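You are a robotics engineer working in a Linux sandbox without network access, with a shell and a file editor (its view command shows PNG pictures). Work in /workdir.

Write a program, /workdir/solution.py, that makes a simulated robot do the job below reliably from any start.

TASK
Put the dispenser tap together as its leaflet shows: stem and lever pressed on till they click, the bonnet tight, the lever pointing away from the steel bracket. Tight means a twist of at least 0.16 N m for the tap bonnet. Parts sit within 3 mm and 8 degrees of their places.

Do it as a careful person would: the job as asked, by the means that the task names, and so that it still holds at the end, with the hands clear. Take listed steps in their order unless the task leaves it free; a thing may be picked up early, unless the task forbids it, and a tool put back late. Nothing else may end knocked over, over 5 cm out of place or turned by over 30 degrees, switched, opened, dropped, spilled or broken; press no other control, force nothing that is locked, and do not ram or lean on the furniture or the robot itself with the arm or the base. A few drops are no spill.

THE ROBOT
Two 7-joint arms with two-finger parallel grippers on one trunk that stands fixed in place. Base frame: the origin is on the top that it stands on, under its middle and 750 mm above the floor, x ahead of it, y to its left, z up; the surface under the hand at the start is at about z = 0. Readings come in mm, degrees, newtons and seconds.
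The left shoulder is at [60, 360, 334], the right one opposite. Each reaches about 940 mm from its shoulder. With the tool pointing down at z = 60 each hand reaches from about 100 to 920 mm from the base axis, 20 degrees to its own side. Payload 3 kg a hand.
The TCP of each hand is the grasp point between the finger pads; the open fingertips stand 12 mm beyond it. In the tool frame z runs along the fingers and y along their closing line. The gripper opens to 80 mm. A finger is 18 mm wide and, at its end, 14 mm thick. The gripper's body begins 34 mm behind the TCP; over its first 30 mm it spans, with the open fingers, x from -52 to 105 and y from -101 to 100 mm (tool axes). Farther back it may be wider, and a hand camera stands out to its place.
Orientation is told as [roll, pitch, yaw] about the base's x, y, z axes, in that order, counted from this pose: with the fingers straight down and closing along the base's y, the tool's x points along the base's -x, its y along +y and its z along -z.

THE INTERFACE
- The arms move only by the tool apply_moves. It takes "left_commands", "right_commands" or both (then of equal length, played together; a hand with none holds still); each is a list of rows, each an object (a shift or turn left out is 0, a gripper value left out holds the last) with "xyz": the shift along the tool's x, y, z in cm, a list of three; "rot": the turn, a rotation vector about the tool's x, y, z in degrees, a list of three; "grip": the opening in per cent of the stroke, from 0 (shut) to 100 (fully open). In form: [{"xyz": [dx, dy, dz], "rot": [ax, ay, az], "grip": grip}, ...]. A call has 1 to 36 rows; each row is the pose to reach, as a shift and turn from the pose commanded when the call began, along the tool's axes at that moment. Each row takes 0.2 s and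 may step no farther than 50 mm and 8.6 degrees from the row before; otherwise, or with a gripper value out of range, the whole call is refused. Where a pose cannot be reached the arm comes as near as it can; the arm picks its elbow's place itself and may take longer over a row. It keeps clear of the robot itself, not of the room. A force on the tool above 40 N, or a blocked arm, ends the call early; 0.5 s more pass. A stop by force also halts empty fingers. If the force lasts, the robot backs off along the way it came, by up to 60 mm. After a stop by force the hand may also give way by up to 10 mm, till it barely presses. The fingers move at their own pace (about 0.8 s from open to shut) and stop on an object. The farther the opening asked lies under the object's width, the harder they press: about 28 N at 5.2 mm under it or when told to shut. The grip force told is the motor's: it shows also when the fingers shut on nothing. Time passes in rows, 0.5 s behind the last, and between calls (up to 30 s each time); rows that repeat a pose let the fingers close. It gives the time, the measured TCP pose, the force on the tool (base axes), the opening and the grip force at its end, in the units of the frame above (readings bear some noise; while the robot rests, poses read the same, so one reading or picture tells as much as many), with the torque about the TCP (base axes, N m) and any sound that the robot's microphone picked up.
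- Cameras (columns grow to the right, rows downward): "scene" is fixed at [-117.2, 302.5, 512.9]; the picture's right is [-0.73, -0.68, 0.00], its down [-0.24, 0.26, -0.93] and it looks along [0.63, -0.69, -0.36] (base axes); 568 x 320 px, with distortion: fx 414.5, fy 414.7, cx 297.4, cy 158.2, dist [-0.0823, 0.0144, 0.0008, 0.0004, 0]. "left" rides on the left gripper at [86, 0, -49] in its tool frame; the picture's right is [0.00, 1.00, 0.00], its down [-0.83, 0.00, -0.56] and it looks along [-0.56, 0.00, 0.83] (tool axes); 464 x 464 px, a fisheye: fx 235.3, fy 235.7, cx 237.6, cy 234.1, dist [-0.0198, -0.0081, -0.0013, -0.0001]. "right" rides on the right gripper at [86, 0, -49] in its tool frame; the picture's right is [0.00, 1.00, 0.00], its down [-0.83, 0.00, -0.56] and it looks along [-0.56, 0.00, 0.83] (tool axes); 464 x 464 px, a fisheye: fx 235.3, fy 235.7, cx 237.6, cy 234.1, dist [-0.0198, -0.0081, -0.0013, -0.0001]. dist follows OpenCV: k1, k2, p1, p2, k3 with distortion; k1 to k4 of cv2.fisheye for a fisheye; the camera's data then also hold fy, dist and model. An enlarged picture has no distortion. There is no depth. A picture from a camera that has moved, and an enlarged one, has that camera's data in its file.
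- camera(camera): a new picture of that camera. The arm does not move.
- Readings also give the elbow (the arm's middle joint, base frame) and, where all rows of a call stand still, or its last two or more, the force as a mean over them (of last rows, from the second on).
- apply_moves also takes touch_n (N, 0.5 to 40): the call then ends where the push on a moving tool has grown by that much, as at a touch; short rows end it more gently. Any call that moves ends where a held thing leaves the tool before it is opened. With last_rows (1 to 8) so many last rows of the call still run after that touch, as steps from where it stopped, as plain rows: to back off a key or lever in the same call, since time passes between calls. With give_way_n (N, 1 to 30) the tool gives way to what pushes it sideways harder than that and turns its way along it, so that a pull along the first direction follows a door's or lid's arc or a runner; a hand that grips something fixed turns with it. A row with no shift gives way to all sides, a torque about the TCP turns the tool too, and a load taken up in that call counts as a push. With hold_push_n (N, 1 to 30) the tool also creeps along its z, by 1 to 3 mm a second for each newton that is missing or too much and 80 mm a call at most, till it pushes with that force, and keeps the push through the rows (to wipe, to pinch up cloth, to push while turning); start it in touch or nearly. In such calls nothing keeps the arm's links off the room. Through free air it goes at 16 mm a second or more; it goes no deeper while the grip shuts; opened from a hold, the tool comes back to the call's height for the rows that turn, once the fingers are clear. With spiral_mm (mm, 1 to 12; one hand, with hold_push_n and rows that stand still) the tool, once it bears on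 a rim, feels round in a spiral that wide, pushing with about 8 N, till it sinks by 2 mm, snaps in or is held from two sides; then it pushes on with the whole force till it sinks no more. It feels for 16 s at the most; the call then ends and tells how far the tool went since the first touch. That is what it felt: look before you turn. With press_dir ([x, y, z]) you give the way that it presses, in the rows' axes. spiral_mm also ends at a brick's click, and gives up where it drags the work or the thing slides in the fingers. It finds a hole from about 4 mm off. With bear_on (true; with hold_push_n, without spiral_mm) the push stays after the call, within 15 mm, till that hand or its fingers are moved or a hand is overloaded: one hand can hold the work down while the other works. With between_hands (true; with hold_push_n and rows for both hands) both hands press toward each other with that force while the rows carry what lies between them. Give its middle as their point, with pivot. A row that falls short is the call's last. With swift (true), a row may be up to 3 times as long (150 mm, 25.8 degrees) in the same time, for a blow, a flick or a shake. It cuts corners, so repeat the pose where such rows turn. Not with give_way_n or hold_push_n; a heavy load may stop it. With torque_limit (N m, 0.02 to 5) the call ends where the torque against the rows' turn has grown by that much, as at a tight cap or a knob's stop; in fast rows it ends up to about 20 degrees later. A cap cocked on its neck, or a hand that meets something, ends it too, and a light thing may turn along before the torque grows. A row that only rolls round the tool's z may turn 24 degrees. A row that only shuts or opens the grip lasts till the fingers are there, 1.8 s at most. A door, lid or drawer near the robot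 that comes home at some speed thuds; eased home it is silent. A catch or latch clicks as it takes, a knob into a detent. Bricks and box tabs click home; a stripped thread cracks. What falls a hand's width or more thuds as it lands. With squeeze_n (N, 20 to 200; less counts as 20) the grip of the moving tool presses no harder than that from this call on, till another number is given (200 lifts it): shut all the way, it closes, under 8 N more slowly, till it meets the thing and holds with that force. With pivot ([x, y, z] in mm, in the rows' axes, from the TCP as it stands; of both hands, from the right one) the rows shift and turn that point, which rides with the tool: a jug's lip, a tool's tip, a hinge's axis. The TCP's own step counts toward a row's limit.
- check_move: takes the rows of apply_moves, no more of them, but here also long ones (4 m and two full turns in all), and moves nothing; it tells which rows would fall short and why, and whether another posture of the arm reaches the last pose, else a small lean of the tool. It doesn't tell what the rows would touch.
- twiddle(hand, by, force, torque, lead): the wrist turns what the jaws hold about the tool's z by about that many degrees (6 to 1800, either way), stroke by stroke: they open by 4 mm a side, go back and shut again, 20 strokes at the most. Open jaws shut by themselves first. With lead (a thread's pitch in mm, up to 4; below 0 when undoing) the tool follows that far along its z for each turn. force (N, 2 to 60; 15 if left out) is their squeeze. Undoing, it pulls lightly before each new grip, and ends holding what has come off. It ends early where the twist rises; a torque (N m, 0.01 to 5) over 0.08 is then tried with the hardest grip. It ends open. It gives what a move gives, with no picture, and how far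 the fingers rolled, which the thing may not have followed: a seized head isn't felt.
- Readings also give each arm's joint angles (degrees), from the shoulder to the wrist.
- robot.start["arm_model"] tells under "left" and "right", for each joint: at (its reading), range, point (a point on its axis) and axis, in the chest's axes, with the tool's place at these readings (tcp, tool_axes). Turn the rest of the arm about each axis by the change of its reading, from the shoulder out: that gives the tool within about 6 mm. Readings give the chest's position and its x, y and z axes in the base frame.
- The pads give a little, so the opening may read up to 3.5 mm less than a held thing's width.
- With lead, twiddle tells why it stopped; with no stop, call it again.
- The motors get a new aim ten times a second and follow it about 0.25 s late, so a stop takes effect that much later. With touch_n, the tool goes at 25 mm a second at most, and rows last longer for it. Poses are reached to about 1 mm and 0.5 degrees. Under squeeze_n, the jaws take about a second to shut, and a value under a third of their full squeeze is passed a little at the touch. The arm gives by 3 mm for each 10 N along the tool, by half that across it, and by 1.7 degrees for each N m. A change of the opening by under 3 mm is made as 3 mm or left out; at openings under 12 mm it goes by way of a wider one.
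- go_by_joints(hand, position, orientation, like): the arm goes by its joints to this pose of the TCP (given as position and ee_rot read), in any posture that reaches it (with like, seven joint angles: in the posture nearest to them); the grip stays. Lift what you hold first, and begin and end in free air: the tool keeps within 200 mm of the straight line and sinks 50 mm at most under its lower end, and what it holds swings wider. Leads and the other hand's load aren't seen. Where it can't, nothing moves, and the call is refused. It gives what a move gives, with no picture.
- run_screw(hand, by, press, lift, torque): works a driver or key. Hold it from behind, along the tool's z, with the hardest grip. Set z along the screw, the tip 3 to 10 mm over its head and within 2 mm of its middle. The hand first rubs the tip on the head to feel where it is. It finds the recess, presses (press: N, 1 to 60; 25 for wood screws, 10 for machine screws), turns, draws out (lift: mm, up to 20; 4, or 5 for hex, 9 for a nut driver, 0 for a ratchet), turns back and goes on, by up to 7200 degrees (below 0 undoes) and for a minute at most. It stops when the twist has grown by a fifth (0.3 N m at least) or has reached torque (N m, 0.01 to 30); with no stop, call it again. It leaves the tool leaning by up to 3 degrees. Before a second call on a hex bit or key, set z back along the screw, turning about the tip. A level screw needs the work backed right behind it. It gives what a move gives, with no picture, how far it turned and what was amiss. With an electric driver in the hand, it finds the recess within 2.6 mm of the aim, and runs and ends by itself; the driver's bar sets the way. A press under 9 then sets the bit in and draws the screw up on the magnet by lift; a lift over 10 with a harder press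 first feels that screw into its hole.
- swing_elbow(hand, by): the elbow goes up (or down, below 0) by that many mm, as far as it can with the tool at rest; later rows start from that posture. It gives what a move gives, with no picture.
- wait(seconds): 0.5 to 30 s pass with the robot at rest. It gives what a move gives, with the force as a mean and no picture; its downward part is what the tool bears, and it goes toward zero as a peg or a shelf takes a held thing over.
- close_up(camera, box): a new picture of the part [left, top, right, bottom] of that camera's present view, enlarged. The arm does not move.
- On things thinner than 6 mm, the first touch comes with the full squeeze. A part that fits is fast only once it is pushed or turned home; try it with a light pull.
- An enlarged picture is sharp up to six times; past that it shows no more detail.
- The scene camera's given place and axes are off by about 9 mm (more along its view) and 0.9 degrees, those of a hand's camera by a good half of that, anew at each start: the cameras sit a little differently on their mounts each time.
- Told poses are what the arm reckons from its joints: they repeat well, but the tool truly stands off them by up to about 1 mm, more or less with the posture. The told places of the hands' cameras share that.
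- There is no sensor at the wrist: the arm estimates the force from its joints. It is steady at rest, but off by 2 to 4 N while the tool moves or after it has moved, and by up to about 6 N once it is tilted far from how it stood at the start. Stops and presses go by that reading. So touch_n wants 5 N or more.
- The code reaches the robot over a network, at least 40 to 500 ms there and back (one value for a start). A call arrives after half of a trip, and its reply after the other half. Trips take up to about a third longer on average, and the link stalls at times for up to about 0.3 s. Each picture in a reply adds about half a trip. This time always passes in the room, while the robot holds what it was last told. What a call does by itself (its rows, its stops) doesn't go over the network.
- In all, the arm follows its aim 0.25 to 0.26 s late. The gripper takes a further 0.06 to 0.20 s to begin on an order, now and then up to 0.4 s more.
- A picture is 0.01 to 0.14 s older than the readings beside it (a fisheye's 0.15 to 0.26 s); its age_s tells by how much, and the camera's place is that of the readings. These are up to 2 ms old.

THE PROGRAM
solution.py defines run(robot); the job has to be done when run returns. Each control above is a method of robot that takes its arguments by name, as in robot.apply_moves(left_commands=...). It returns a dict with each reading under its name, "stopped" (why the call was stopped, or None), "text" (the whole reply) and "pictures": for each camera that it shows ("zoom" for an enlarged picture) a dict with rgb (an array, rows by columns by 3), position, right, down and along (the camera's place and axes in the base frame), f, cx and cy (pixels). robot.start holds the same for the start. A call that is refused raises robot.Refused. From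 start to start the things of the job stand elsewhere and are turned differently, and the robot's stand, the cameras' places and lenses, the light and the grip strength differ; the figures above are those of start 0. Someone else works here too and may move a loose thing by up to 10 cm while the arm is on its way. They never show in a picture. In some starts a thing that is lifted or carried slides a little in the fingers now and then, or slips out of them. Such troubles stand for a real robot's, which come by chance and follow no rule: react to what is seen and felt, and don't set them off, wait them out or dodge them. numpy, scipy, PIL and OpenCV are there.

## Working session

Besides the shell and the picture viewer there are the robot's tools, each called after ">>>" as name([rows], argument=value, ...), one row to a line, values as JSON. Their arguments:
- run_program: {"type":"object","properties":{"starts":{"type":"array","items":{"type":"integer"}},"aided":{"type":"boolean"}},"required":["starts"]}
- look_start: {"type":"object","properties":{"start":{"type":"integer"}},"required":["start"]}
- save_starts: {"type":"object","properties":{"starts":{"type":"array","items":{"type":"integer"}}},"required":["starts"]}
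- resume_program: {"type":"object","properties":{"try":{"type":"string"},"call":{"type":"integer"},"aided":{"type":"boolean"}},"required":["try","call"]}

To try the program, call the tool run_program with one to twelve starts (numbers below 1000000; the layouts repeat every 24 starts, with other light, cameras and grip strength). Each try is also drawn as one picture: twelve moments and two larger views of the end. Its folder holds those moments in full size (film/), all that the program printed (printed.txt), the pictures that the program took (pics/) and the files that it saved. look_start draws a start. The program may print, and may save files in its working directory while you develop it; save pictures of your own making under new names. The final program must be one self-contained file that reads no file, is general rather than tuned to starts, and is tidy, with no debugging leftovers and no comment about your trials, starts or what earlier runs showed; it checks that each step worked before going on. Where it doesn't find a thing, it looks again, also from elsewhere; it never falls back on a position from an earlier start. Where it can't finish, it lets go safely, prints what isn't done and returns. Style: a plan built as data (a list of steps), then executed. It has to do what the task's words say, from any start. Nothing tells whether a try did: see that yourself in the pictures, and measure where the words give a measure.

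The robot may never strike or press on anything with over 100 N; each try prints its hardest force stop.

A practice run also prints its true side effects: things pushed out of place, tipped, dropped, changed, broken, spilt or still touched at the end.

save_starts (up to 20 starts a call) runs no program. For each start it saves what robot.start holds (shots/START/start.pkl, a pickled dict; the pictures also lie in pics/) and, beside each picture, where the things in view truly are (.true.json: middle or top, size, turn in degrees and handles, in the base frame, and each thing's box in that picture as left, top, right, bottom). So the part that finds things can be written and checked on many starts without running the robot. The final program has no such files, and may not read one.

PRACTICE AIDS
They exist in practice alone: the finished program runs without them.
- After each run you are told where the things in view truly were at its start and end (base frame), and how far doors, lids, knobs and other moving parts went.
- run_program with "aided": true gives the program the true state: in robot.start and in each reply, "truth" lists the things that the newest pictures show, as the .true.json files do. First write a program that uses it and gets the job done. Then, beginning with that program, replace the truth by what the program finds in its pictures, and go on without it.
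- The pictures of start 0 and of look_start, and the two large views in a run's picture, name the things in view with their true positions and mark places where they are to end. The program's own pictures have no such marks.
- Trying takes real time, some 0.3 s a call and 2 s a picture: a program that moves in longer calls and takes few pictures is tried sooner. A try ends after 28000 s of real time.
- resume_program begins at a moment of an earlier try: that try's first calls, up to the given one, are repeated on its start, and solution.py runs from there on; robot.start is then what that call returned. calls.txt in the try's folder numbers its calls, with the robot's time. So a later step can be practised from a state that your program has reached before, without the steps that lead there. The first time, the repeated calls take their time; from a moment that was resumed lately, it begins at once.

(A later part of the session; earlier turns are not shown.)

View /workdir/v/m1.png

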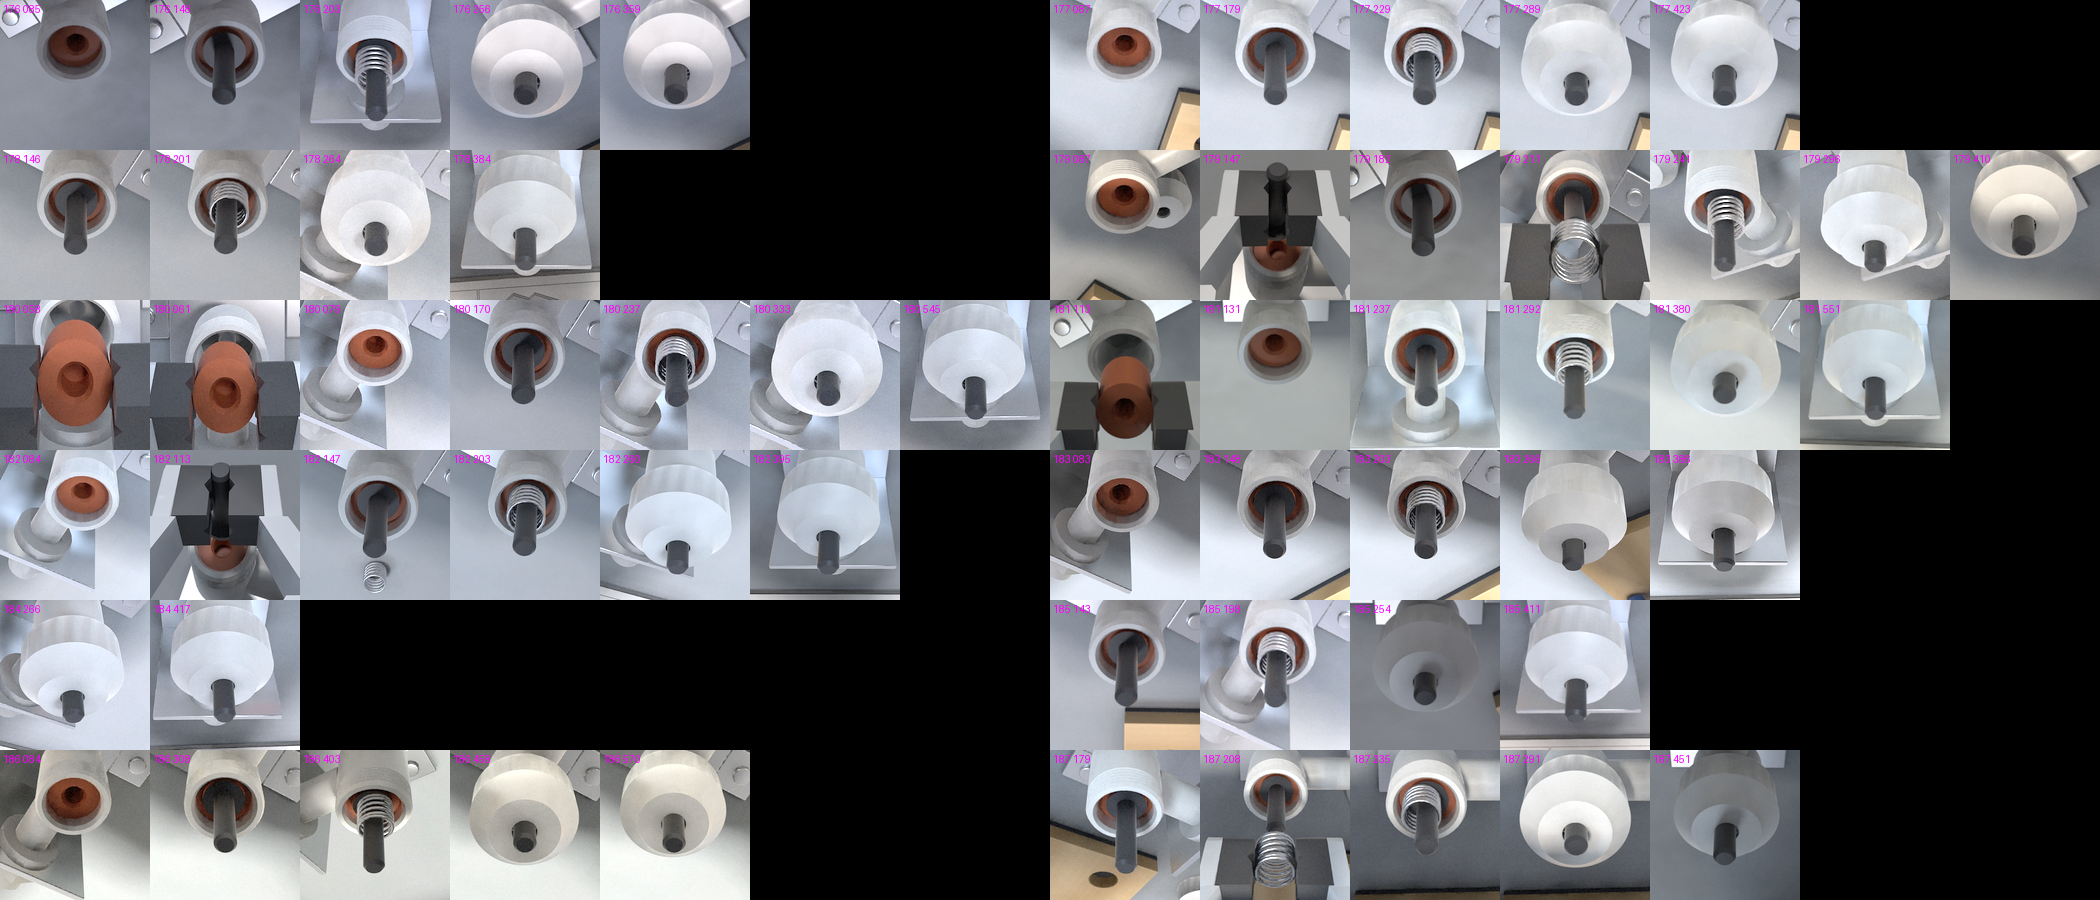

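>>> run_program(starts=[188,189,190,191,192,193,194,195,196,197,198,199])

```text
start 188: the program ran to its end; ended at 770 s after 464 calls; force stops 0; side effects: none; picture: runs/054_start188/film.png
truly, at the start (base frame, mm): seal cup middle [437.0, -226.0, 10.0], turned 168.0 degrees; tap spring middle [416.0, -273.0, 6.0], turned 120.0 degrees; valve stem middle [430.0, -485.0, 6.0], turned -165.0 degrees; tap bonnet middle [245.0, -405.0, 10.0], turned 95.0 degrees; blue tap lever middle [343.0, -507.0, 6.0], turned -135.0 degrees; mill spindle middle [403.0, 5.0, 68.0], turned -90.0 degrees; dispenser tap leaflet middle [604.0, -220.0, 133.0], turned -100.0 degrees; tap parts board middle [348.0, -395.0, 13.0], turned -90.0 degrees; spring collar middle [403.0, 59.0, 18.0], turned -90.0 degrees; mill spring middle [403.0, 113.0, 20.0], turned -90.0 degrees; domed nut middle [346.0, 2.0, 23.0], turned -90.0 degrees; thumb nut middle [346.0, 56.0, 21.0], turned -90.0 degrees; grind ring middle [406.0, 167.0, 21.0], turned -90.0 degrees; thumb nut middle [346.0, 109.0, 21.0], turned -90.0 degrees; mill parts board middle [348.0, 85.0, 11.0], turned -90.0 degrees; crank knob middle [290.0, 30.0, 29.0], turned -90.0 degrees
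truly, at the end (base frame, mm): seal cup middle [338.0, -215.0, 56.0], turned -149.0 degrees; tap spring middle [339.0, -215.0, 74.0], turned 149.0 degrees; valve stem middle [338.0, -215.0, 77.0], turned -91.0 degrees; tap bonnet middle [338.0, -215.0, 73.0], turned 132.0 degrees; blue tap lever middle [322.0, -215.0, 93.0], turned -90.0 degrees; tap parts board middle [348.0, -388.0, 13.0], turned -90.0 degrees; dispenser tap leaflet middle [604.0, -220.0, 133.0], turned -100.0 degrees; hand mill leaflet middle [642.0, 330.0, 133.0], turned -90.0 degrees; mill spindle middle [403.0, 5.0, 68.0], turned -90.0 degrees; domed nut middle [346.0, 2.0, 23.0], turned -90.0 degrees; crank knob middle [290.0, 30.0, 29.0], turned -90.0 degrees; mill case middle [333.0, 300.0, 69.0], turned -90.0 degrees; grind ring middle [406.0, 167.0, 21.0], turned -90.0 degrees; mill spring middle [403.0, 113.0, 20.0], turned -90.0 degrees; thumb nut middle [346.0, 56.0, 21.0], turned -90.0 degrees; cone burr middle [342.0, 165.0, 23.0], turned -90.0 degrees
While trying to put the stem into the seal cup: the hand has no room round the stem
The tap is assembled.

start 189: the program ran to its end; ended at 699 s after 410 calls; force stops 0; side effects: none; picture: runs/054_start189/film.png
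truly, at the start (base frame, mm): seal cup middle [198.0, -214.0, 10.0], turned -80.0 degrees; tap spring middle [447.0, -208.0, 6.0], turned -158.0 degrees; valve stem middle [450.0, -426.0, 6.0], turned 15.0 degrees; tap bonnet middle [368.0, -336.0, 24.0], turned -136.0 degrees; blue tap lever middle [308.0, -268.0, 6.0], turned 54.0 degrees; dispenser tap leaflet middle [594.0, -285.0, 133.0], turned -84.0 degrees; mill spindle middle [403.0, 5.0, 68.0], turned -90.0 degrees; tap parts board middle [352.0, -394.0, 13.0], turned -89.0 degrees; spring collar middle [403.0, 59.0, 18.0], turned -90.0 degrees; domed nut middle [346.0, 2.0, 23.0], turned -90.0 degrees; thumb nut middle [346.0, 56.0, 21.0], turned -90.0 degrees; mill spring middle [403.0, 113.0, 20.0], turned -90.0 degrees; crank knob middle [290.0, 30.0, 29.0], turned -90.0 degrees; mill parts board middle [348.0, 85.0, 11.0], turned -90.0 degrees; thumb nut middle [346.0, 109.0, 21.0], turned -90.0 degrees; grind ring middle [406.0, 167.0, 21.0], turned -90.0 degrees
truly, at the end (base frame, mm): tap spring middle [340.0, -214.0, 74.0], turned 20.0 degrees; valve stem middle [339.0, -215.0, 77.0], turned -124.0 degrees; tap bonnet middle [338.0, -215.0, 73.0], turned -86.0 degrees; blue tap lever middle [323.0, -215.0, 93.0], turned -90.0 degrees; dispenser tap leaflet middle [594.0, -285.0, 133.0], turned -84.0 degrees; tap parts board middle [352.0, -394.0, 13.0], turned -89.0 degrees; hand mill leaflet middle [642.0, 330.0, 133.0], turned -90.0 degrees; mill spindle middle [403.0, 5.0, 68.0], turned -90.0 degrees; domed nut middle [346.0, 2.0, 23.0], turned -90.0 degrees; crank knob middle [290.0, 30.0, 29.0], turned -90.0 degrees; mill case middle [333.0, 300.0, 69.0], turned -90.0 degrees;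 grind ring middle [406.0, 167.0, 21.0], turned -90.0 degrees; mill spring middle [403.0, 113.0, 20.0], turned -90.0 degrees; thumb nut middle [346.0, 56.0, 21.0], turned -90.0 degrees; cone burr middle [342.0, 165.0, 23.0], turned -90.0 degrees; spring collar middle [403.0, 59.0, 18.0], turned -90.0 degrees
The tap is assembled.

start 190: the program ran to its end; ended at 1120 s after 754 calls; force stops 0; side effects: none; picture: runs/054_start190/film.png
truly, at the start (base frame, mm): seal cup middle [425.0, -309.0, 10.0], turned 1.0 degrees; tap spring middle [420.0, -616.0, 6.0], turned 156.0 degrees; valve stem middle [437.0, -502.0, 6.0], turned -36.0 degrees; tap bonnet middle [270.0, -608.0, 10.0], turned -149.0 degrees; blue tap lever middle [327.0, -357.0, 7.0], turned 154.0 degrees; mill spindle middle [403.0, -95.0, 68.0], turned -90.0 degrees; tap parts board middle [348.0, -495.0, 13.0], turned -90.0 degrees; spring collar middle [403.0, -41.0, 18.0], turned -90.0 degrees; dispenser tap leaflet middle [577.0, -336.0, 133.0], turned -86.0 degrees; mill spring middle [403.0, 13.0, 20.0], turned -90.0 degrees; domed nut middle [346.0, -98.0, 23.0], turned -90.0 degrees; thumb nut middle [346.0, -44.0, 21.0], turned -90.0 degrees; grind ring middle [406.0, 67.0, 21.0], turned -90.0 degrees; thumb nut middle [346.0, 9.0, 21.0], turned -90.0 degrees; mill parts board middle [348.0, -15.0, 11.0], turned -90.0 degrees; crank knob middle [290.0, -70.0, 29.0], turned -90.0 degrees
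truly, at the end (base frame, mm): seal cup middle [338.0, -314.0, 56.0], turned -103.0 degrees; tap spring middle [473.0, -627.0, 6.0], turned 153.0 degrees; valve stem middle [338.0, -314.0, 77.0], turned -124.0 degrees; tap bonnet middle [270.0, -608.0, 10.0], turned -149.0 degrees; blue tap lever middle [327.0, -357.0, 7.0], turned 154.0 degrees; mill spindle middle [403.0, -95.0, 68.0], turned -90.0 degrees; domed nut middle [346.0, -98.0, 23.0], turned -90.0 degrees; crank knob middle [290.0, -70.0, 29.0], turned -90.0 degrees; dispenser tap leaflet middle [577.0, -336.0, 133.0], turned -86.0 degrees; hand mill leaflet middle [642.0, 230.0, 133.0], turned -90.0 degrees; thumb nut middle [346.0, -44.0, 21.0], turned -90.0 degrees; spring collar middle [403.0, -41.0, 18.0], turned -90.0 degrees; mill parts board middle [348.0, -15.0, 11.0], turned -90.0 degrees; thumb nut middle [346.0, 9.0, 21.0], turned -90.0 degrees; mill spring middle [403.0, 13.0, 20.0], turned -90.0 degrees; tap parts board middle [348.0, -495.0, 13.0], turned -90.0 degrees
While trying to put the stem into the seal cup: the stem is not in the fingers
While trying to put the stem into the seal cup: the stem is not in the fingers
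While trying to put the stem into the seal cup: the stem is not in the fingers
While trying to put the stem into the seal cup: the stem is not in the fingers
While trying to put the spring over the stem: the spring is not where it was
While trying to put the spring over the stem: the hand has no room round the spring
While trying to put the spring over the stem: the hand has no room round the spring
While trying to put the spring over the stem: the hand has no room round the spring
While trying to put the spring over the stem: the hand has no room round the spring
While trying to put the spring over the stem: the hand has no room round the spring
While trying to put the spring over the stem: the hand has no room round the spring
While trying to put the spring over the stem: the hand has no room round the spring
While trying to put the spring over the stem: the hand has no room round the spring
While trying to put the spring over the stem: the hand has no room round the spring
While trying to put the spring over the stem: the hand has no room round the spring
While trying to put the spring over the stem: the hand has no room round the spring
While trying to put the spring over the stem: the hand has no room round the spring
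While trying to put the spring over the stem: the hand has no room round the spring
Not done: put the spring over the stem; put the bonnet on the body; screw the bonnet tight; put the lever on the stem, pointing away from the bracket; press the lever till it clicks

start 191: the program ran to its end; ended at 974 s after 603 calls; force stops 0; side effects: none; picture: runs/054_start191/film.png
truly, at the start (base frame, mm): seal cup middle [401.0, -511.0, 10.0], turned -46.0 degrees; tap spring middle [402.0, -360.0, 20.0], turned -157.0 degrees; valve stem middle [241.0, -302.0, 6.0], turned -57.0 degrees; tap bonnet middle [258.0, -466.0, 10.0], turned 4.0 degrees; blue tap lever middle [239.0, -414.0, 6.0], turned -96.0 degrees; mill spindle middle [403.0, 5.0, 68.0], turned -90.0 degrees; tap parts board middle [348.0, -395.0, 13.0], turned -90.0 degrees; dispenser tap leaflet middle [542.0, -268.0, 133.0], turned -86.0 degrees; spring collar middle [403.0, 59.0, 18.0], turned -90.0 degrees; domed nut middle [346.0, 2.0, 23.0], turned -90.0 degrees; thumb nut middle [346.0, 56.0, 21.0], turned -90.0 degrees; mill spring middle [403.0, 113.0, 20.0], turned -90.0 degrees; crank knob middle [290.0, 30.0, 29.0], turned -90.0 degrees; thumb nut middle [346.0, 109.0, 21.0], turned -90.0 degrees; mill parts board middle [348.0, 85.0, 11.0], turned -90.0 degrees; grind ring middle [406.0, 167.0, 21.0], turned -90.0 degrees
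truly, at the end (base frame, mm): seal cup middle [339.0, -215.0, 56.0], turned 52.0 degrees; tap spring middle [337.0, -215.0, 74.0], turned -120.0 degrees; valve stem middle [339.0, -215.0, 77.0], turned -78.0 degrees; tap bonnet middle [338.0, -215.0, 73.0], turned 104.0 degrees; blue tap lever middle [323.0, -215.0, 93.0], turned -90.0 degrees; dispenser tap leaflet middle [542.0, -268.0, 133.0], turned -86.0 degrees; tap parts board middle [348.0, -395.0, 13.0], turned -90.0 degrees; hand mill leaflet middle [642.0, 330.0, 133.0], turned -90.0 degrees; mill spindle middle [403.0, 5.0, 68.0], turned -90.0 degrees; domed nut middle [346.0, 2.0, 23.0], turned -90.0 degrees; crank knob middle [290.0, 30.0, 29.0], turned -90.0 degrees; mill case middle [333.0, 300.0, 69.0], turned -90.0 degrees; grind ring middle [406.0, 167.0, 21.0], turned -90.0 degrees; mill spring middle [403.0, 113.0, 20.0], turned -90.0 degrees; thumb nut middle [346.0, 56.0, 21.0], turned -90.0 degrees; cone burr middle [342.0, 165.0, 23.0], turned -90.0 degrees
While trying to put the seal cup into the body: the seal cup is not in the fingers
While trying to put the seal cup into the body: the seal cup is not in the fingers
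The tap is assembled.

start 192: the program ran to its end; ended at 539 s after 414 calls; force stops 0; side effects: none; picture: runs/054_start192/film.png
truly, at the start (base frame, mm): seal cup middle [284.0, -540.0, 10.0], turned 161.0 degrees; tap spring middle [496.0, -467.0, 6.0], turned 37.0 degrees; valve stem middle [385.0, -584.0, 6.0], turned -176.0 degrees; tap bonnet middle [453.0, -408.0, 10.0], turned -152.0 degrees; blue tap lever middle [255.0, -455.0, 20.0], turned 144.0 degrees; mill spindle middle [403.0, -95.0, 68.0], turned -90.0 degrees; spring collar middle [403.0, -41.0, 18.0], turned -90.0 degrees; mill spring middle [403.0, 13.0, 20.0], turned -90.0 degrees; grind ring middle [406.0, 67.0, 21.0], turned -90.0 degrees; thumb nut middle [346.0, -44.0, 21.0], turned -90.0 degrees; domed nut middle [346.0, -98.0, 23.0], turned -90.0 degrees; tap parts board middle [256.0, -394.0, 13.0], turned -69.0 degrees; thumb nut middle [346.0, 9.0, 21.0], turned -90.0 degrees; mill parts board middle [348.0, -15.0, 11.0], turned -90.0 degrees; dispenser tap leaflet middle [637.0, -391.0, 133.0], turned -89.0 degrees; cone burr middle [342.0, 65.0, 23.0], turned -90.0 degrees
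truly, at the end (base frame, mm): tap spring middle [338.0, -315.0, 74.0], turned -105.0 degrees; tap bonnet middle [338.0, -315.0, 73.0], turned 111.0 degrees; blue tap lever middle [322.0, -315.0, 93.0], turned -89.0 degrees; mill spindle middle [403.0, -95.0, 68.0], turned -90.0 degrees; domed nut middle [346.0, -98.0, 23.0], turned -90.0 degrees; crank knob middle [290.0, -70.0, 29.0], turned -90.0 degrees; hand mill leaflet middle [642.0, 230.0, 133.0], turned -90.0 degrees; tap parts board middle [256.0, -394.0, 13.0], turned -69.0 degrees; thumb nut middle [346.0, -44.0, 21.0], turned -90.0 degrees; spring collar middle [403.0, -41.0, 18.0], turned -90.0 degrees; mill parts board middle [348.0, -15.0, 11.0], turned -90.0 degrees; thumb nut middle [346.0, 9.0, 21.0], turned -90.0 degrees; mill spring middle [403.0, 13.0, 20.0], turned -90.0 degrees; mill case middle [333.0, 200.0, 69.0], turned -90.0 degrees; dispenser tap leaflet middle [637.0, -391.0, 133.0], turned -89.0 degrees; mill crank middle [288.0, 31.0, 25.0], turned -90.0 degrees
The tap is assembled.

start 193: the program ran to its end; ended at 581 s after 449 calls; force stops 0; side effects: none; picture: runs/054_start193/film.png
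truly, at the start (base frame, mm): seal cup middle [273.0, -275.0, 10.0], turned 19.0 degrees; tap spring middle [411.0, -393.0, 6.0], turned 44.0 degrees; valve stem middle [441.0, -287.0, 6.0], turned 8.0 degrees; tap bonnet middle [435.0, -510.0, 10.0], turned -155.0 degrees; blue tap lever middle [353.0, -490.0, 19.0], turned 147.0 degrees; mill spindle middle [403.0, -95.0, 68.0], turned -90.0 degrees; spring collar middle [403.0, -41.0, 18.0], turned -90.0 degrees; mill spring middle [403.0, 13.0, 20.0], turned -90.0 degrees; grind ring middle [406.0, 67.0, 21.0], turned -90.0 degrees; thumb nut middle [346.0, -44.0, 21.0], turned -90.0 degrees; domed nut middle [346.0, -98.0, 23.0], turned -90.0 degrees; thumb nut middle [346.0, 9.0, 21.0], turned -90.0 degrees; mill parts board middle [348.0, -15.0, 11.0], turned -90.0 degrees; hand mill leaflet middle [642.0, 230.0, 133.0], turned -90.0 degrees; cone burr middle [342.0, 65.0, 23.0], turned -90.0 degrees; tap parts board middle [322.0, -522.0, 13.0], turned -102.0 degrees
truly, at the end (base frame, mm): tap spring middle [339.0, -315.0, 74.0], turned 15.0 degrees; valve stem middle [339.0, -315.0, 77.0], turned -55.0 degrees; tap bonnet middle [338.0, -315.0, 73.0], turned 47.0 degrees; blue tap lever middle [323.0, -315.0, 93.0], turned -91.0 degrees; mill spindle middle [403.0, -95.0, 68.0], turned -90.0 degrees; domed nut middle [346.0, -98.0, 23.0], turned -90.0 degrees; crank knob middle [290.0, -70.0, 29.0], turned -90.0 degrees; hand mill leaflet middle [642.0, 230.0, 133.0], turned -90.0 degrees; thumb nut middle [346.0, -44.0, 21.0], turned -90.0 degrees; spring collar middle [403.0, -41.0, 18.0], turned -90.0 degrees; dispenser tap leaflet middle [607.0, -359.0, 133.0], turned -80.0 degrees; mill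 parts board middle [348.0, -15.0, 11.0], turned -90.0 degrees; thumb nut middle [346.0, 9.0, 21.0], turned -90.0 degrees; mill spring middle [403.0, 13.0, 20.0], turned -90.0 degrees; mill case middle [333.0, 200.0, 69.0], turned -90.0 degrees; mill crank middle [288.0, 31.0, 25.0], turned -90.0 degrees
The tap is assembled.

start 194: the program ran to its end; ended at 1259 s after 869 calls; force stops 0; side effects: none; picture: runs/054_start194/film.png
truly, at the start (base frame, mm): seal cup middle [403.0, -654.0, 10.0], turned 50.0 degrees; tap spring middle [277.0, -517.0, 20.0], turned -104.0 degrees; valve stem middle [417.0, -605.0, 6.0], turned -13.0 degrees; tap bonnet middle [201.0, -624.0, 10.0], turned 72.0 degrees; blue tap lever middle [377.0, -427.0, 6.0], turned 136.0 degrees; hand mill leaflet middle [592.0, 180.0, 133.0], turned -90.0 degrees; dispenser tap leaflet middle [568.0, -400.0, 133.0], turned -83.0 degrees; mill spindle middle [353.0, -145.0, 68.0], turned -90.0 degrees; grind ring middle [356.0, 17.0, 21.0], turned -90.0 degrees; mill spring middle [353.0, -37.0, 20.0], turned -90.0 degrees; tap parts board middle [298.0, -545.0, 13.0], turned -90.0 degrees; spring collar middle [353.0, -91.0, 18.0], turned -90.0 degrees; thumb nut middle [296.0, -41.0, 21.0], turned -90.0 degrees; thumb nut middle [296.0, -94.0, 21.0], turned -90.0 degrees; cone burr middle [292.0, 15.0, 23.0], turned -90.0 degrees; mill parts board middle [298.0, -65.0, 11.0], turned -90.0 degrees
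truly, at the end (base frame, mm): tap bonnet middle [288.0, -365.0, 73.0], turned 50.0 degrees; blue tap lever middle [273.0, -365.0, 93.0], turned -90.0 degrees; mill spindle middle [353.0, -145.0, 68.0], turned -90.0 degrees; domed nut middle [296.0, -148.0, 23.0], turned -90.0 degrees; crank knob middle [240.0, -120.0, 29.0], turned -90.0 degrees; thumb nut middle [296.0, -94.0, 21.0], turned -90.0 degrees; spring collar middle [353.0, -91.0, 18.0], turned -90.0 degrees; hand mill leaflet middle [592.0, 180.0, 133.0], turned -90.0 degrees; mill parts board middle [298.0, -65.0, 11.0], turned -90.0 degrees; thumb nut middle [296.0, -41.0, 21.0], turned -90.0 degrees; dispenser tap leaflet middle [568.0, -400.0, 133.0], turned -83.0 degrees; mill spring middle [353.0, -37.0, 20.0], turned -90.0 degrees; mill crank middle [238.0, -19.0, 25.0], turned -90.0 degrees; grind ring middle [356.0, 17.0, 21.0], turned -90.0 degrees; cone burr middle [292.0, 15.0, 23.0], turned -90.0 degrees; ring burr middle [373.0, 305.0, 9.0], turned -90.0 degrees
While trying to put the seal cup into the body: the seal cup is not where it was
While trying to put the seal cup into the body: the seal cup is not in the fingers
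While trying to put the seal cup into the body: the seal cup is not to be seen
While trying to put the seal cup into the body: the arm took another posture than it should
While trying to put the seal cup into the body: the seal cup is not where it was
While trying to put the seal cup into the body: the arm took another posture than it should
While trying to put the stem into the seal cup: the stem is not in the fingers
The tap is assembled.

start 195: the program ran to its end; ended at 589 s after 419 calls; force stops 0; side effects: none; picture: runs/054_start195/film.png
truly, at the start (base frame, mm): seal cup middle [236.0, -573.0, 10.0], turned 128.0 degrees; tap spring middle [455.0, -338.0, 6.0], turned 5.0 degrees; valve stem middle [269.0, -313.0, 6.0], turned -10.0 degrees; tap bonnet middle [454.0, -540.0, 10.0], turned 10.0 degrees; blue tap lever middle [337.0, -576.0, 11.0], turned -151.0 degrees; mill spindle middle [403.0, -95.0, 68.0], turned -90.0 degrees; spring collar middle [403.0, -41.0, 18.0], turned -90.0 degrees; mill spring middle [403.0, 13.0, 20.0], turned -90.0 degrees; tap parts board middle [348.0, -495.0, 13.0], turned -90.0 degrees; grind ring middle [406.0, 67.0, 21.0], turned -90.0 degrees; thumb nut middle [346.0, -44.0, 21.0], turned -90.0 degrees; domed nut middle [346.0, -98.0, 23.0], turned -90.0 degrees; thumb nut middle [346.0, 9.0, 21.0], turned -90.0 degrees; mill parts board middle [348.0, -15.0, 11.0], turned -90.0 degrees; hand mill leaflet middle [642.0, 230.0, 133.0], turned -90.0 degrees; cone burr middle [342.0, 65.0, 23.0], turned -90.0 degrees
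truly, at the end (base frame, mm): tap spring middle [338.0, -315.0, 74.0], turned 19.0 degrees; valve stem middle [339.0, -315.0, 77.0], turned -82.0 degrees; tap bonnet middle [338.0, -315.0, 73.0], turned -162.0 degrees; blue tap lever middle [323.0, -315.0, 93.0], turned -90.0 degrees; mill spindle middle [403.0, -95.0, 68.0], turned -90.0 degrees; domed nut middle [346.0, -98.0, 23.0], turned -90.0 degrees; crank knob middle [290.0, -70.0, 29.0], turned -90.0 degrees; hand mill leaflet middle [642.0, 230.0, 133.0], turned -90.0 degrees; thumb nut middle [346.0, -44.0, 21.0], turned -90.0 degrees; spring collar middle [403.0, -41.0, 18.0], turned -90.0 degrees; mill parts board middle [348.0, -15.0, 11.0], turned -90.0 degrees; thumb nut middle [346.0, 9.0, 21.0], turned -90.0 degrees; mill spring middle [403.0, 13.0, 20.0], turned -90.0 degrees; tap parts board middle [348.0, -495.0, 13.0], turned -90.0 degrees; mill case middle [333.0, 200.0, 69.0], turned -90.0 degrees; dispenser tap leaflet middle [624.0, -409.0, 133.0], turned -86.0 degrees
While trying to put the spring over the stem: the spring is not where it was
The tap is assembled.

start 196: the program ran to its end; ended at 729 s after 519 calls; force stops 0; side effects: none; picture: runs/054_start196/film.png
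truly, at the start (base frame, mm): seal cup middle [462.0, -384.0, 10.0], turned 177.0 degrees; tap spring middle [324.0, -397.0, 20.0], turned -131.0 degrees; valve stem middle [441.0, -309.0, 6.0], turned 139.0 degrees; tap bonnet middle [246.0, -476.0, 10.0], turned -46.0 degrees; blue tap lever middle [349.0, -279.0, 6.0], turned 85.0 degrees; dispenser tap leaflet middle [599.0, -202.0, 133.0], turned -88.0 degrees; tap parts board middle [348.0, -395.0, 13.0], turned -90.0 degrees; mill spindle middle [403.0, 5.0, 68.0], turned -90.0 degrees; spring collar middle [403.0, 59.0, 18.0], turned -90.0 degrees; domed nut middle [346.0, 2.0, 23.0], turned -90.0 degrees; mill spring middle [403.0, 113.0, 20.0], turned -90.0 degrees; thumb nut middle [346.0, 56.0, 21.0], turned -90.0 degrees; thumb nut middle [346.0, 109.0, 21.0], turned -90.0 degrees; crank knob middle [290.0, 30.0, 29.0], turned -90.0 degrees; mill parts board middle [348.0, 85.0, 11.0], turned -90.0 degrees; grind ring middle [406.0, 167.0, 21.0], turned -90.0 degrees
truly, at the end (base frame, mm): seal cup middle [339.0, -215.0, 56.0], turned -159.0 degrees; tap spring middle [340.0, -214.0, 74.0], turned -48.0 degrees; valve stem middle [339.0, -215.0, 77.0], turned -150.0 degrees; tap bonnet middle [338.0, -215.0, 73.0], turned 74.0 degrees; blue tap lever middle [323.0, -215.0, 93.0], turned -90.0 degrees; tap parts board middle [348.0, -395.0, 13.0], turned -90.0 degrees; dispenser tap leaflet middle [599.0, -202.0, 133.0], turned -88.0 degrees; hand mill leaflet middle [642.0, 330.0, 133.0], turned -90.0 degrees; mill spindle middle [403.0, 5.0, 68.0], turned -90.0 degrees; domed nut middle [346.0, 2.0, 23.0], turned -90.0 degrees; crank knob middle [290.0, 30.0, 29.0], turned -90.0 degrees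; mill case middle [333.0, 300.0, 69.0], turned -90.0 degrees; grind ring middle [406.0, 167.0, 21.0], turned -90.0 degrees; mill spring middle [403.0, 113.0, 20.0], turned -90.0 degrees; thumb nut middle [346.0, 56.0, 21.0], turned -90.0 degrees; cone burr middle [342.0, 165.0, 23.0], turned -90.0 degrees
The tap is assembled.

start 197: the program ran to its end; ended at 561 s after 400 calls; force stops 0; side effects: none; picture: runs/054_start197/film.png
truly, at the start (base frame, mm): seal cup middle [221.0, -234.0, 10.0], turned 31.0 degrees; tap spring middle [404.0, -395.0, 20.0], turned -43.0 degrees; valve stem middle [460.0, -273.0, 6.0], turned -112.0 degrees; tap bonnet middle [336.0, -285.0, 10.0], turned 108.0 degrees; blue tap lever middle [253.0, -473.0, 6.0], turned 115.0 degrees; dispenser tap leaflet middle [607.0, -305.0, 133.0], turned -90.0 degrees; tap parts board middle [348.0, -395.0, 13.0], turned -90.0 degrees; mill spindle middle [403.0, 5.0, 68.0], turned -90.0 degrees; spring collar middle [403.0, 59.0, 18.0], turned -90.0 degrees; domed nut middle [346.0, 2.0, 23.0], turned -90.0 degrees; mill spring middle [403.0, 113.0, 20.0], turned -90.0 degrees; thumb nut middle [346.0, 56.0, 21.0], turned -90.0 degrees; crank knob middle [290.0, 30.0, 29.0], turned -90.0 degrees; mill parts board middle [348.0, 85.0, 11.0], turned -90.0 degrees; thumb nut middle [346.0, 109.0, 21.0], turned -90.0 degrees; grind ring middle [406.0, 167.0, 21.0], turned -90.0 degrees
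truly, at the end (base frame, mm): tap spring middle [339.0, -214.0, 74.0], turned -51.0 degrees; valve stem middle [339.0, -215.0, 77.0], turned -100.0 degrees; tap bonnet middle [338.0, -215.0, 73.0], turned -173.0 degrees; blue tap lever middle [323.0, -215.0, 93.0], turned -90.0 degrees; tap parts board middle [348.0, -395.0, 13.0], turned -90.0 degrees; hand mill leaflet middle [642.0, 330.0, 133.0], turned -90.0 degrees; dispenser tap leaflet middle [607.0, -305.0, 133.0], turned -90.0 degrees; mill spindle middle [403.0, 5.0, 68.0], turned -90.0 degrees; domed nut middle [346.0, 2.0, 23.0], turned -90.0 degrees; crank knob middle [290.0, 30.0, 29.0], turned -90.0 degrees; mill case middle [333.0, 300.0, 69.0], turned -90.0 degrees; grind ring middle [406.0, 167.0, 21.0], turned -90.0 degrees; mill spring middle [403.0, 113.0, 20.0], turned -90.0 degrees; thumb nut middle [346.0, 56.0, 21.0], turned -90.0 degrees; cone burr middle [342.0, 165.0, 23.0], turned -90.0 degrees; spring collar middle [403.0, 59.0, 18.0], turned -90.0 degrees
The tap is assembled.

start 198: the program ran to its end; ended at 565 s after 421 calls; force stops 0; side effects: none; picture: runs/054_start198/film.png
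truly, at the start (base frame, mm): seal cup middle [428.0, -368.0, 10.0], turned -47.0 degrees; tap spring middle [308.0, -507.0, 6.0], turned -3.0 degrees; valve stem middle [206.0, -550.0, 6.0], turned -94.0 degrees; tap bonnet middle [261.0, -473.0, 10.0], turned -82.0 degrees; blue tap lever middle [364.0, -639.0, 20.0], turned -66.0 degrees; tap parts board middle [387.0, -628.0, 13.0], turned -82.0 degrees; dispenser tap leaflet middle [617.0, -472.0, 133.0], turned -98.0 degrees; hand mill leaflet middle [642.0, 130.0, 133.0], turned -90.0 degrees; grind ring middle [406.0, -33.0, 21.0], turned -90.0 degrees; mill spring middle [403.0, -87.0, 20.0], turned -90.0 degrees; mill spindle middle [403.0, -195.0, 68.0], turned -90.0 degrees; cone burr middle [342.0, -35.0, 23.0], turned -90.0 degrees; mill case middle [333.0, 100.0, 69.0], turned -90.0 degrees; thumb nut middle [346.0, -91.0, 21.0], turned -90.0 degrees; spring collar middle [403.0, -141.0, 18.0], turned -90.0 degrees; thumb nut middle [346.0, -144.0, 21.0], turned -90.0 degrees
truly, at the end (base frame, mm): seal cup middle [339.0, -415.0, 56.0], turned -148.0 degrees; tap spring middle [339.0, -415.0, 74.0], turned 3.0 degrees; tap bonnet middle [338.0, -415.0, 73.0], turned -164.0 degrees; blue tap lever middle [323.0, -415.0, 93.0], turned -89.0 degrees; mill spindle middle [403.0, -195.0, 68.0], turned -90.0 degrees; domed nut middle [346.0, -198.0, 23.0], turned -90.0 degrees; crank knob middle [290.0, -170.0, 29.0], turned -90.0 degrees; thumb nut middle [346.0, -144.0, 21.0], turned -90.0 degrees; spring collar middle [403.0, -141.0, 18.0], turned -90.0 degrees; thumb nut middle [346.0, -91.0, 21.0], turned -90.0 degrees; mill parts board middle [348.0, -115.0, 11.0], turned -90.0 degrees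; mill spring middle [403.0, -87.0, 20.0], turned -90.0 degrees; mill crank middle [288.0, -69.0, 25.0], turned -90.0 degrees; cone burr middle [342.0, -35.0, 23.0], turned -90.0 degrees; hand mill leaflet middle [642.0, 130.0, 133.0], turned -90.0 degrees; grind ring middle [406.0, -33.0, 21.0], turned -90.0 degrees
The tap is assembled.

start 199: the program ran to its end; ended at 635 s after 444 calls; force stops 1, the hardest at 40 N; side effects: none; picture: runs/054_start199/film.png
truly, at the start (base frame, mm): seal cup middle [420.0, -335.0, 10.0], turned 109.0 degrees; tap spring middle [440.0, -430.0, 6.0], turned -51.0 degrees; valve stem middle [337.0, -489.0, 6.0], turned 18.0 degrees; tap bonnet middle [414.0, -283.0, 10.0], turned 1.0 degrees; blue tap lever middle [245.0, -448.0, 6.0], turned -140.0 degrees; dispenser tap leaflet middle [608.0, -225.0, 133.0], turned -100.0 degrees; tap parts board middle [348.0, -395.0, 13.0], turned -90.0 degrees; mill spindle middle [403.0, 5.0, 68.0], turned -90.0 degrees; spring collar middle [403.0, 59.0, 18.0], turned -90.0 degrees; domed nut middle [346.0, 2.0, 23.0], turned -90.0 degrees; mill spring middle [403.0, 113.0, 20.0], turned -90.0 degrees; thumb nut middle [346.0, 56.0, 21.0], turned -90.0 degrees; grind ring middle [406.0, 167.0, 21.0], turned -90.0 degrees; mill parts board middle [348.0, 85.0, 11.0], turned -90.0 degrees; thumb nut middle [346.0, 109.0, 21.0], turned -90.0 degrees; crank knob middle [290.0, 30.0, 29.0], turned -90.0 degrees
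truly, at the end (base frame, mm): seal cup middle [338.0, -215.0, 56.0], turned 118.0 degrees; tap spring middle [338.0, -214.0, 74.0], turned -22.0 degrees; tap bonnet middle [338.0, -215.0, 73.0], turned -51.0 degrees; blue tap lever middle [323.0, -214.0, 93.0], turned -90.0 degrees; tap parts board middle [348.0, -395.0, 13.0], turned -90.0 degrees; dispenser tap leaflet middle [608.0, -225.0, 133.0], turned -100.0 degrees; hand mill leaflet middle [642.0, 330.0, 133.0], turned -90.0 degrees; mill spindle middle [403.0, 5.0, 68.0], turned -90.0 degrees; domed nut middle [346.0, 2.0, 23.0], turned -90.0 degrees; crank knob middle [290.0, 30.0, 29.0], turned -90.0 degrees; mill case middle [333.0, 300.0, 69.0], turned -90.0 degrees; grind ring middle [406.0, 167.0, 21.0], turned -90.0 degrees; mill spring middle [403.0, 113.0, 20.0], turned -90.0 degrees; thumb nut middle [346.0, 56.0, 21.0], turned -90.0 degrees; cone burr middle [342.0, 165.0, 23.0], turned -90.0 degrees; spring collar middle [403.0, 59.0, 18.0], turned -90.0 degrees
The tap is assembled.
```

```bash
cd /workdir && md5sum solution.py final_c.py && wc -l solution.py && ls runs | tail -15 && python3 vf.py 054; cat runs/054_start190/printed.txt
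```

```text
d8a409fe4b246ab21b7481b464dc5cbc  solution.py
d8a409fe4b246ab21b7481b464dc5cbc  final_c.py
2251 solution.py
053_start185
053_start186
053_start187
054_start188
054_start189
054_start190
054_start191
054_start192
054_start193
054_start194
054_start195
054_start196
054_start197
054_start198
054_start199
While trying to put the stem into the seal cup: the stem is not in the fingers
While trying to put the stem into the seal cup: the stem is not in the fingers
While trying to put the stem into the seal cup: the stem is not in the fingers
While trying to put the stem into the seal cup: the stem is not in the fingers
While trying to put the spring over the stem: the spring is not where it was
While trying to put the spring over the stem: the hand has no room round the spring
While trying to put the spring over the stem: the hand has no room round the spring
While trying to put the spring over the stem: the hand has no room round the spring
While trying to put the spring over the stem: the hand has no room round the spring
While trying to put the spring over the stem: the hand has no room round the spring
While trying to put the spring over the stem: the hand has no room round the spring
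While trying to put the spring over the stem: the hand has no room round the spring
While trying to put the spring over the stem: the hand has no room round the spring
While trying to put the spring over the stem: the hand has no room round the spring
While trying to put the spring over the stem: the hand has no room round the spring
While trying to put the spring over the stem: the hand has no room round the spring
While trying to put the spring over the stem: the hand has no room round the spring
While trying to put the spring over the stem: the hand has no room round the spring
Not done: put the spring over the stem; put the bonnet on the body; screw the bonnet tight; put the lever on the stem, pointing away from the bracket; press the lever till it clicks
```

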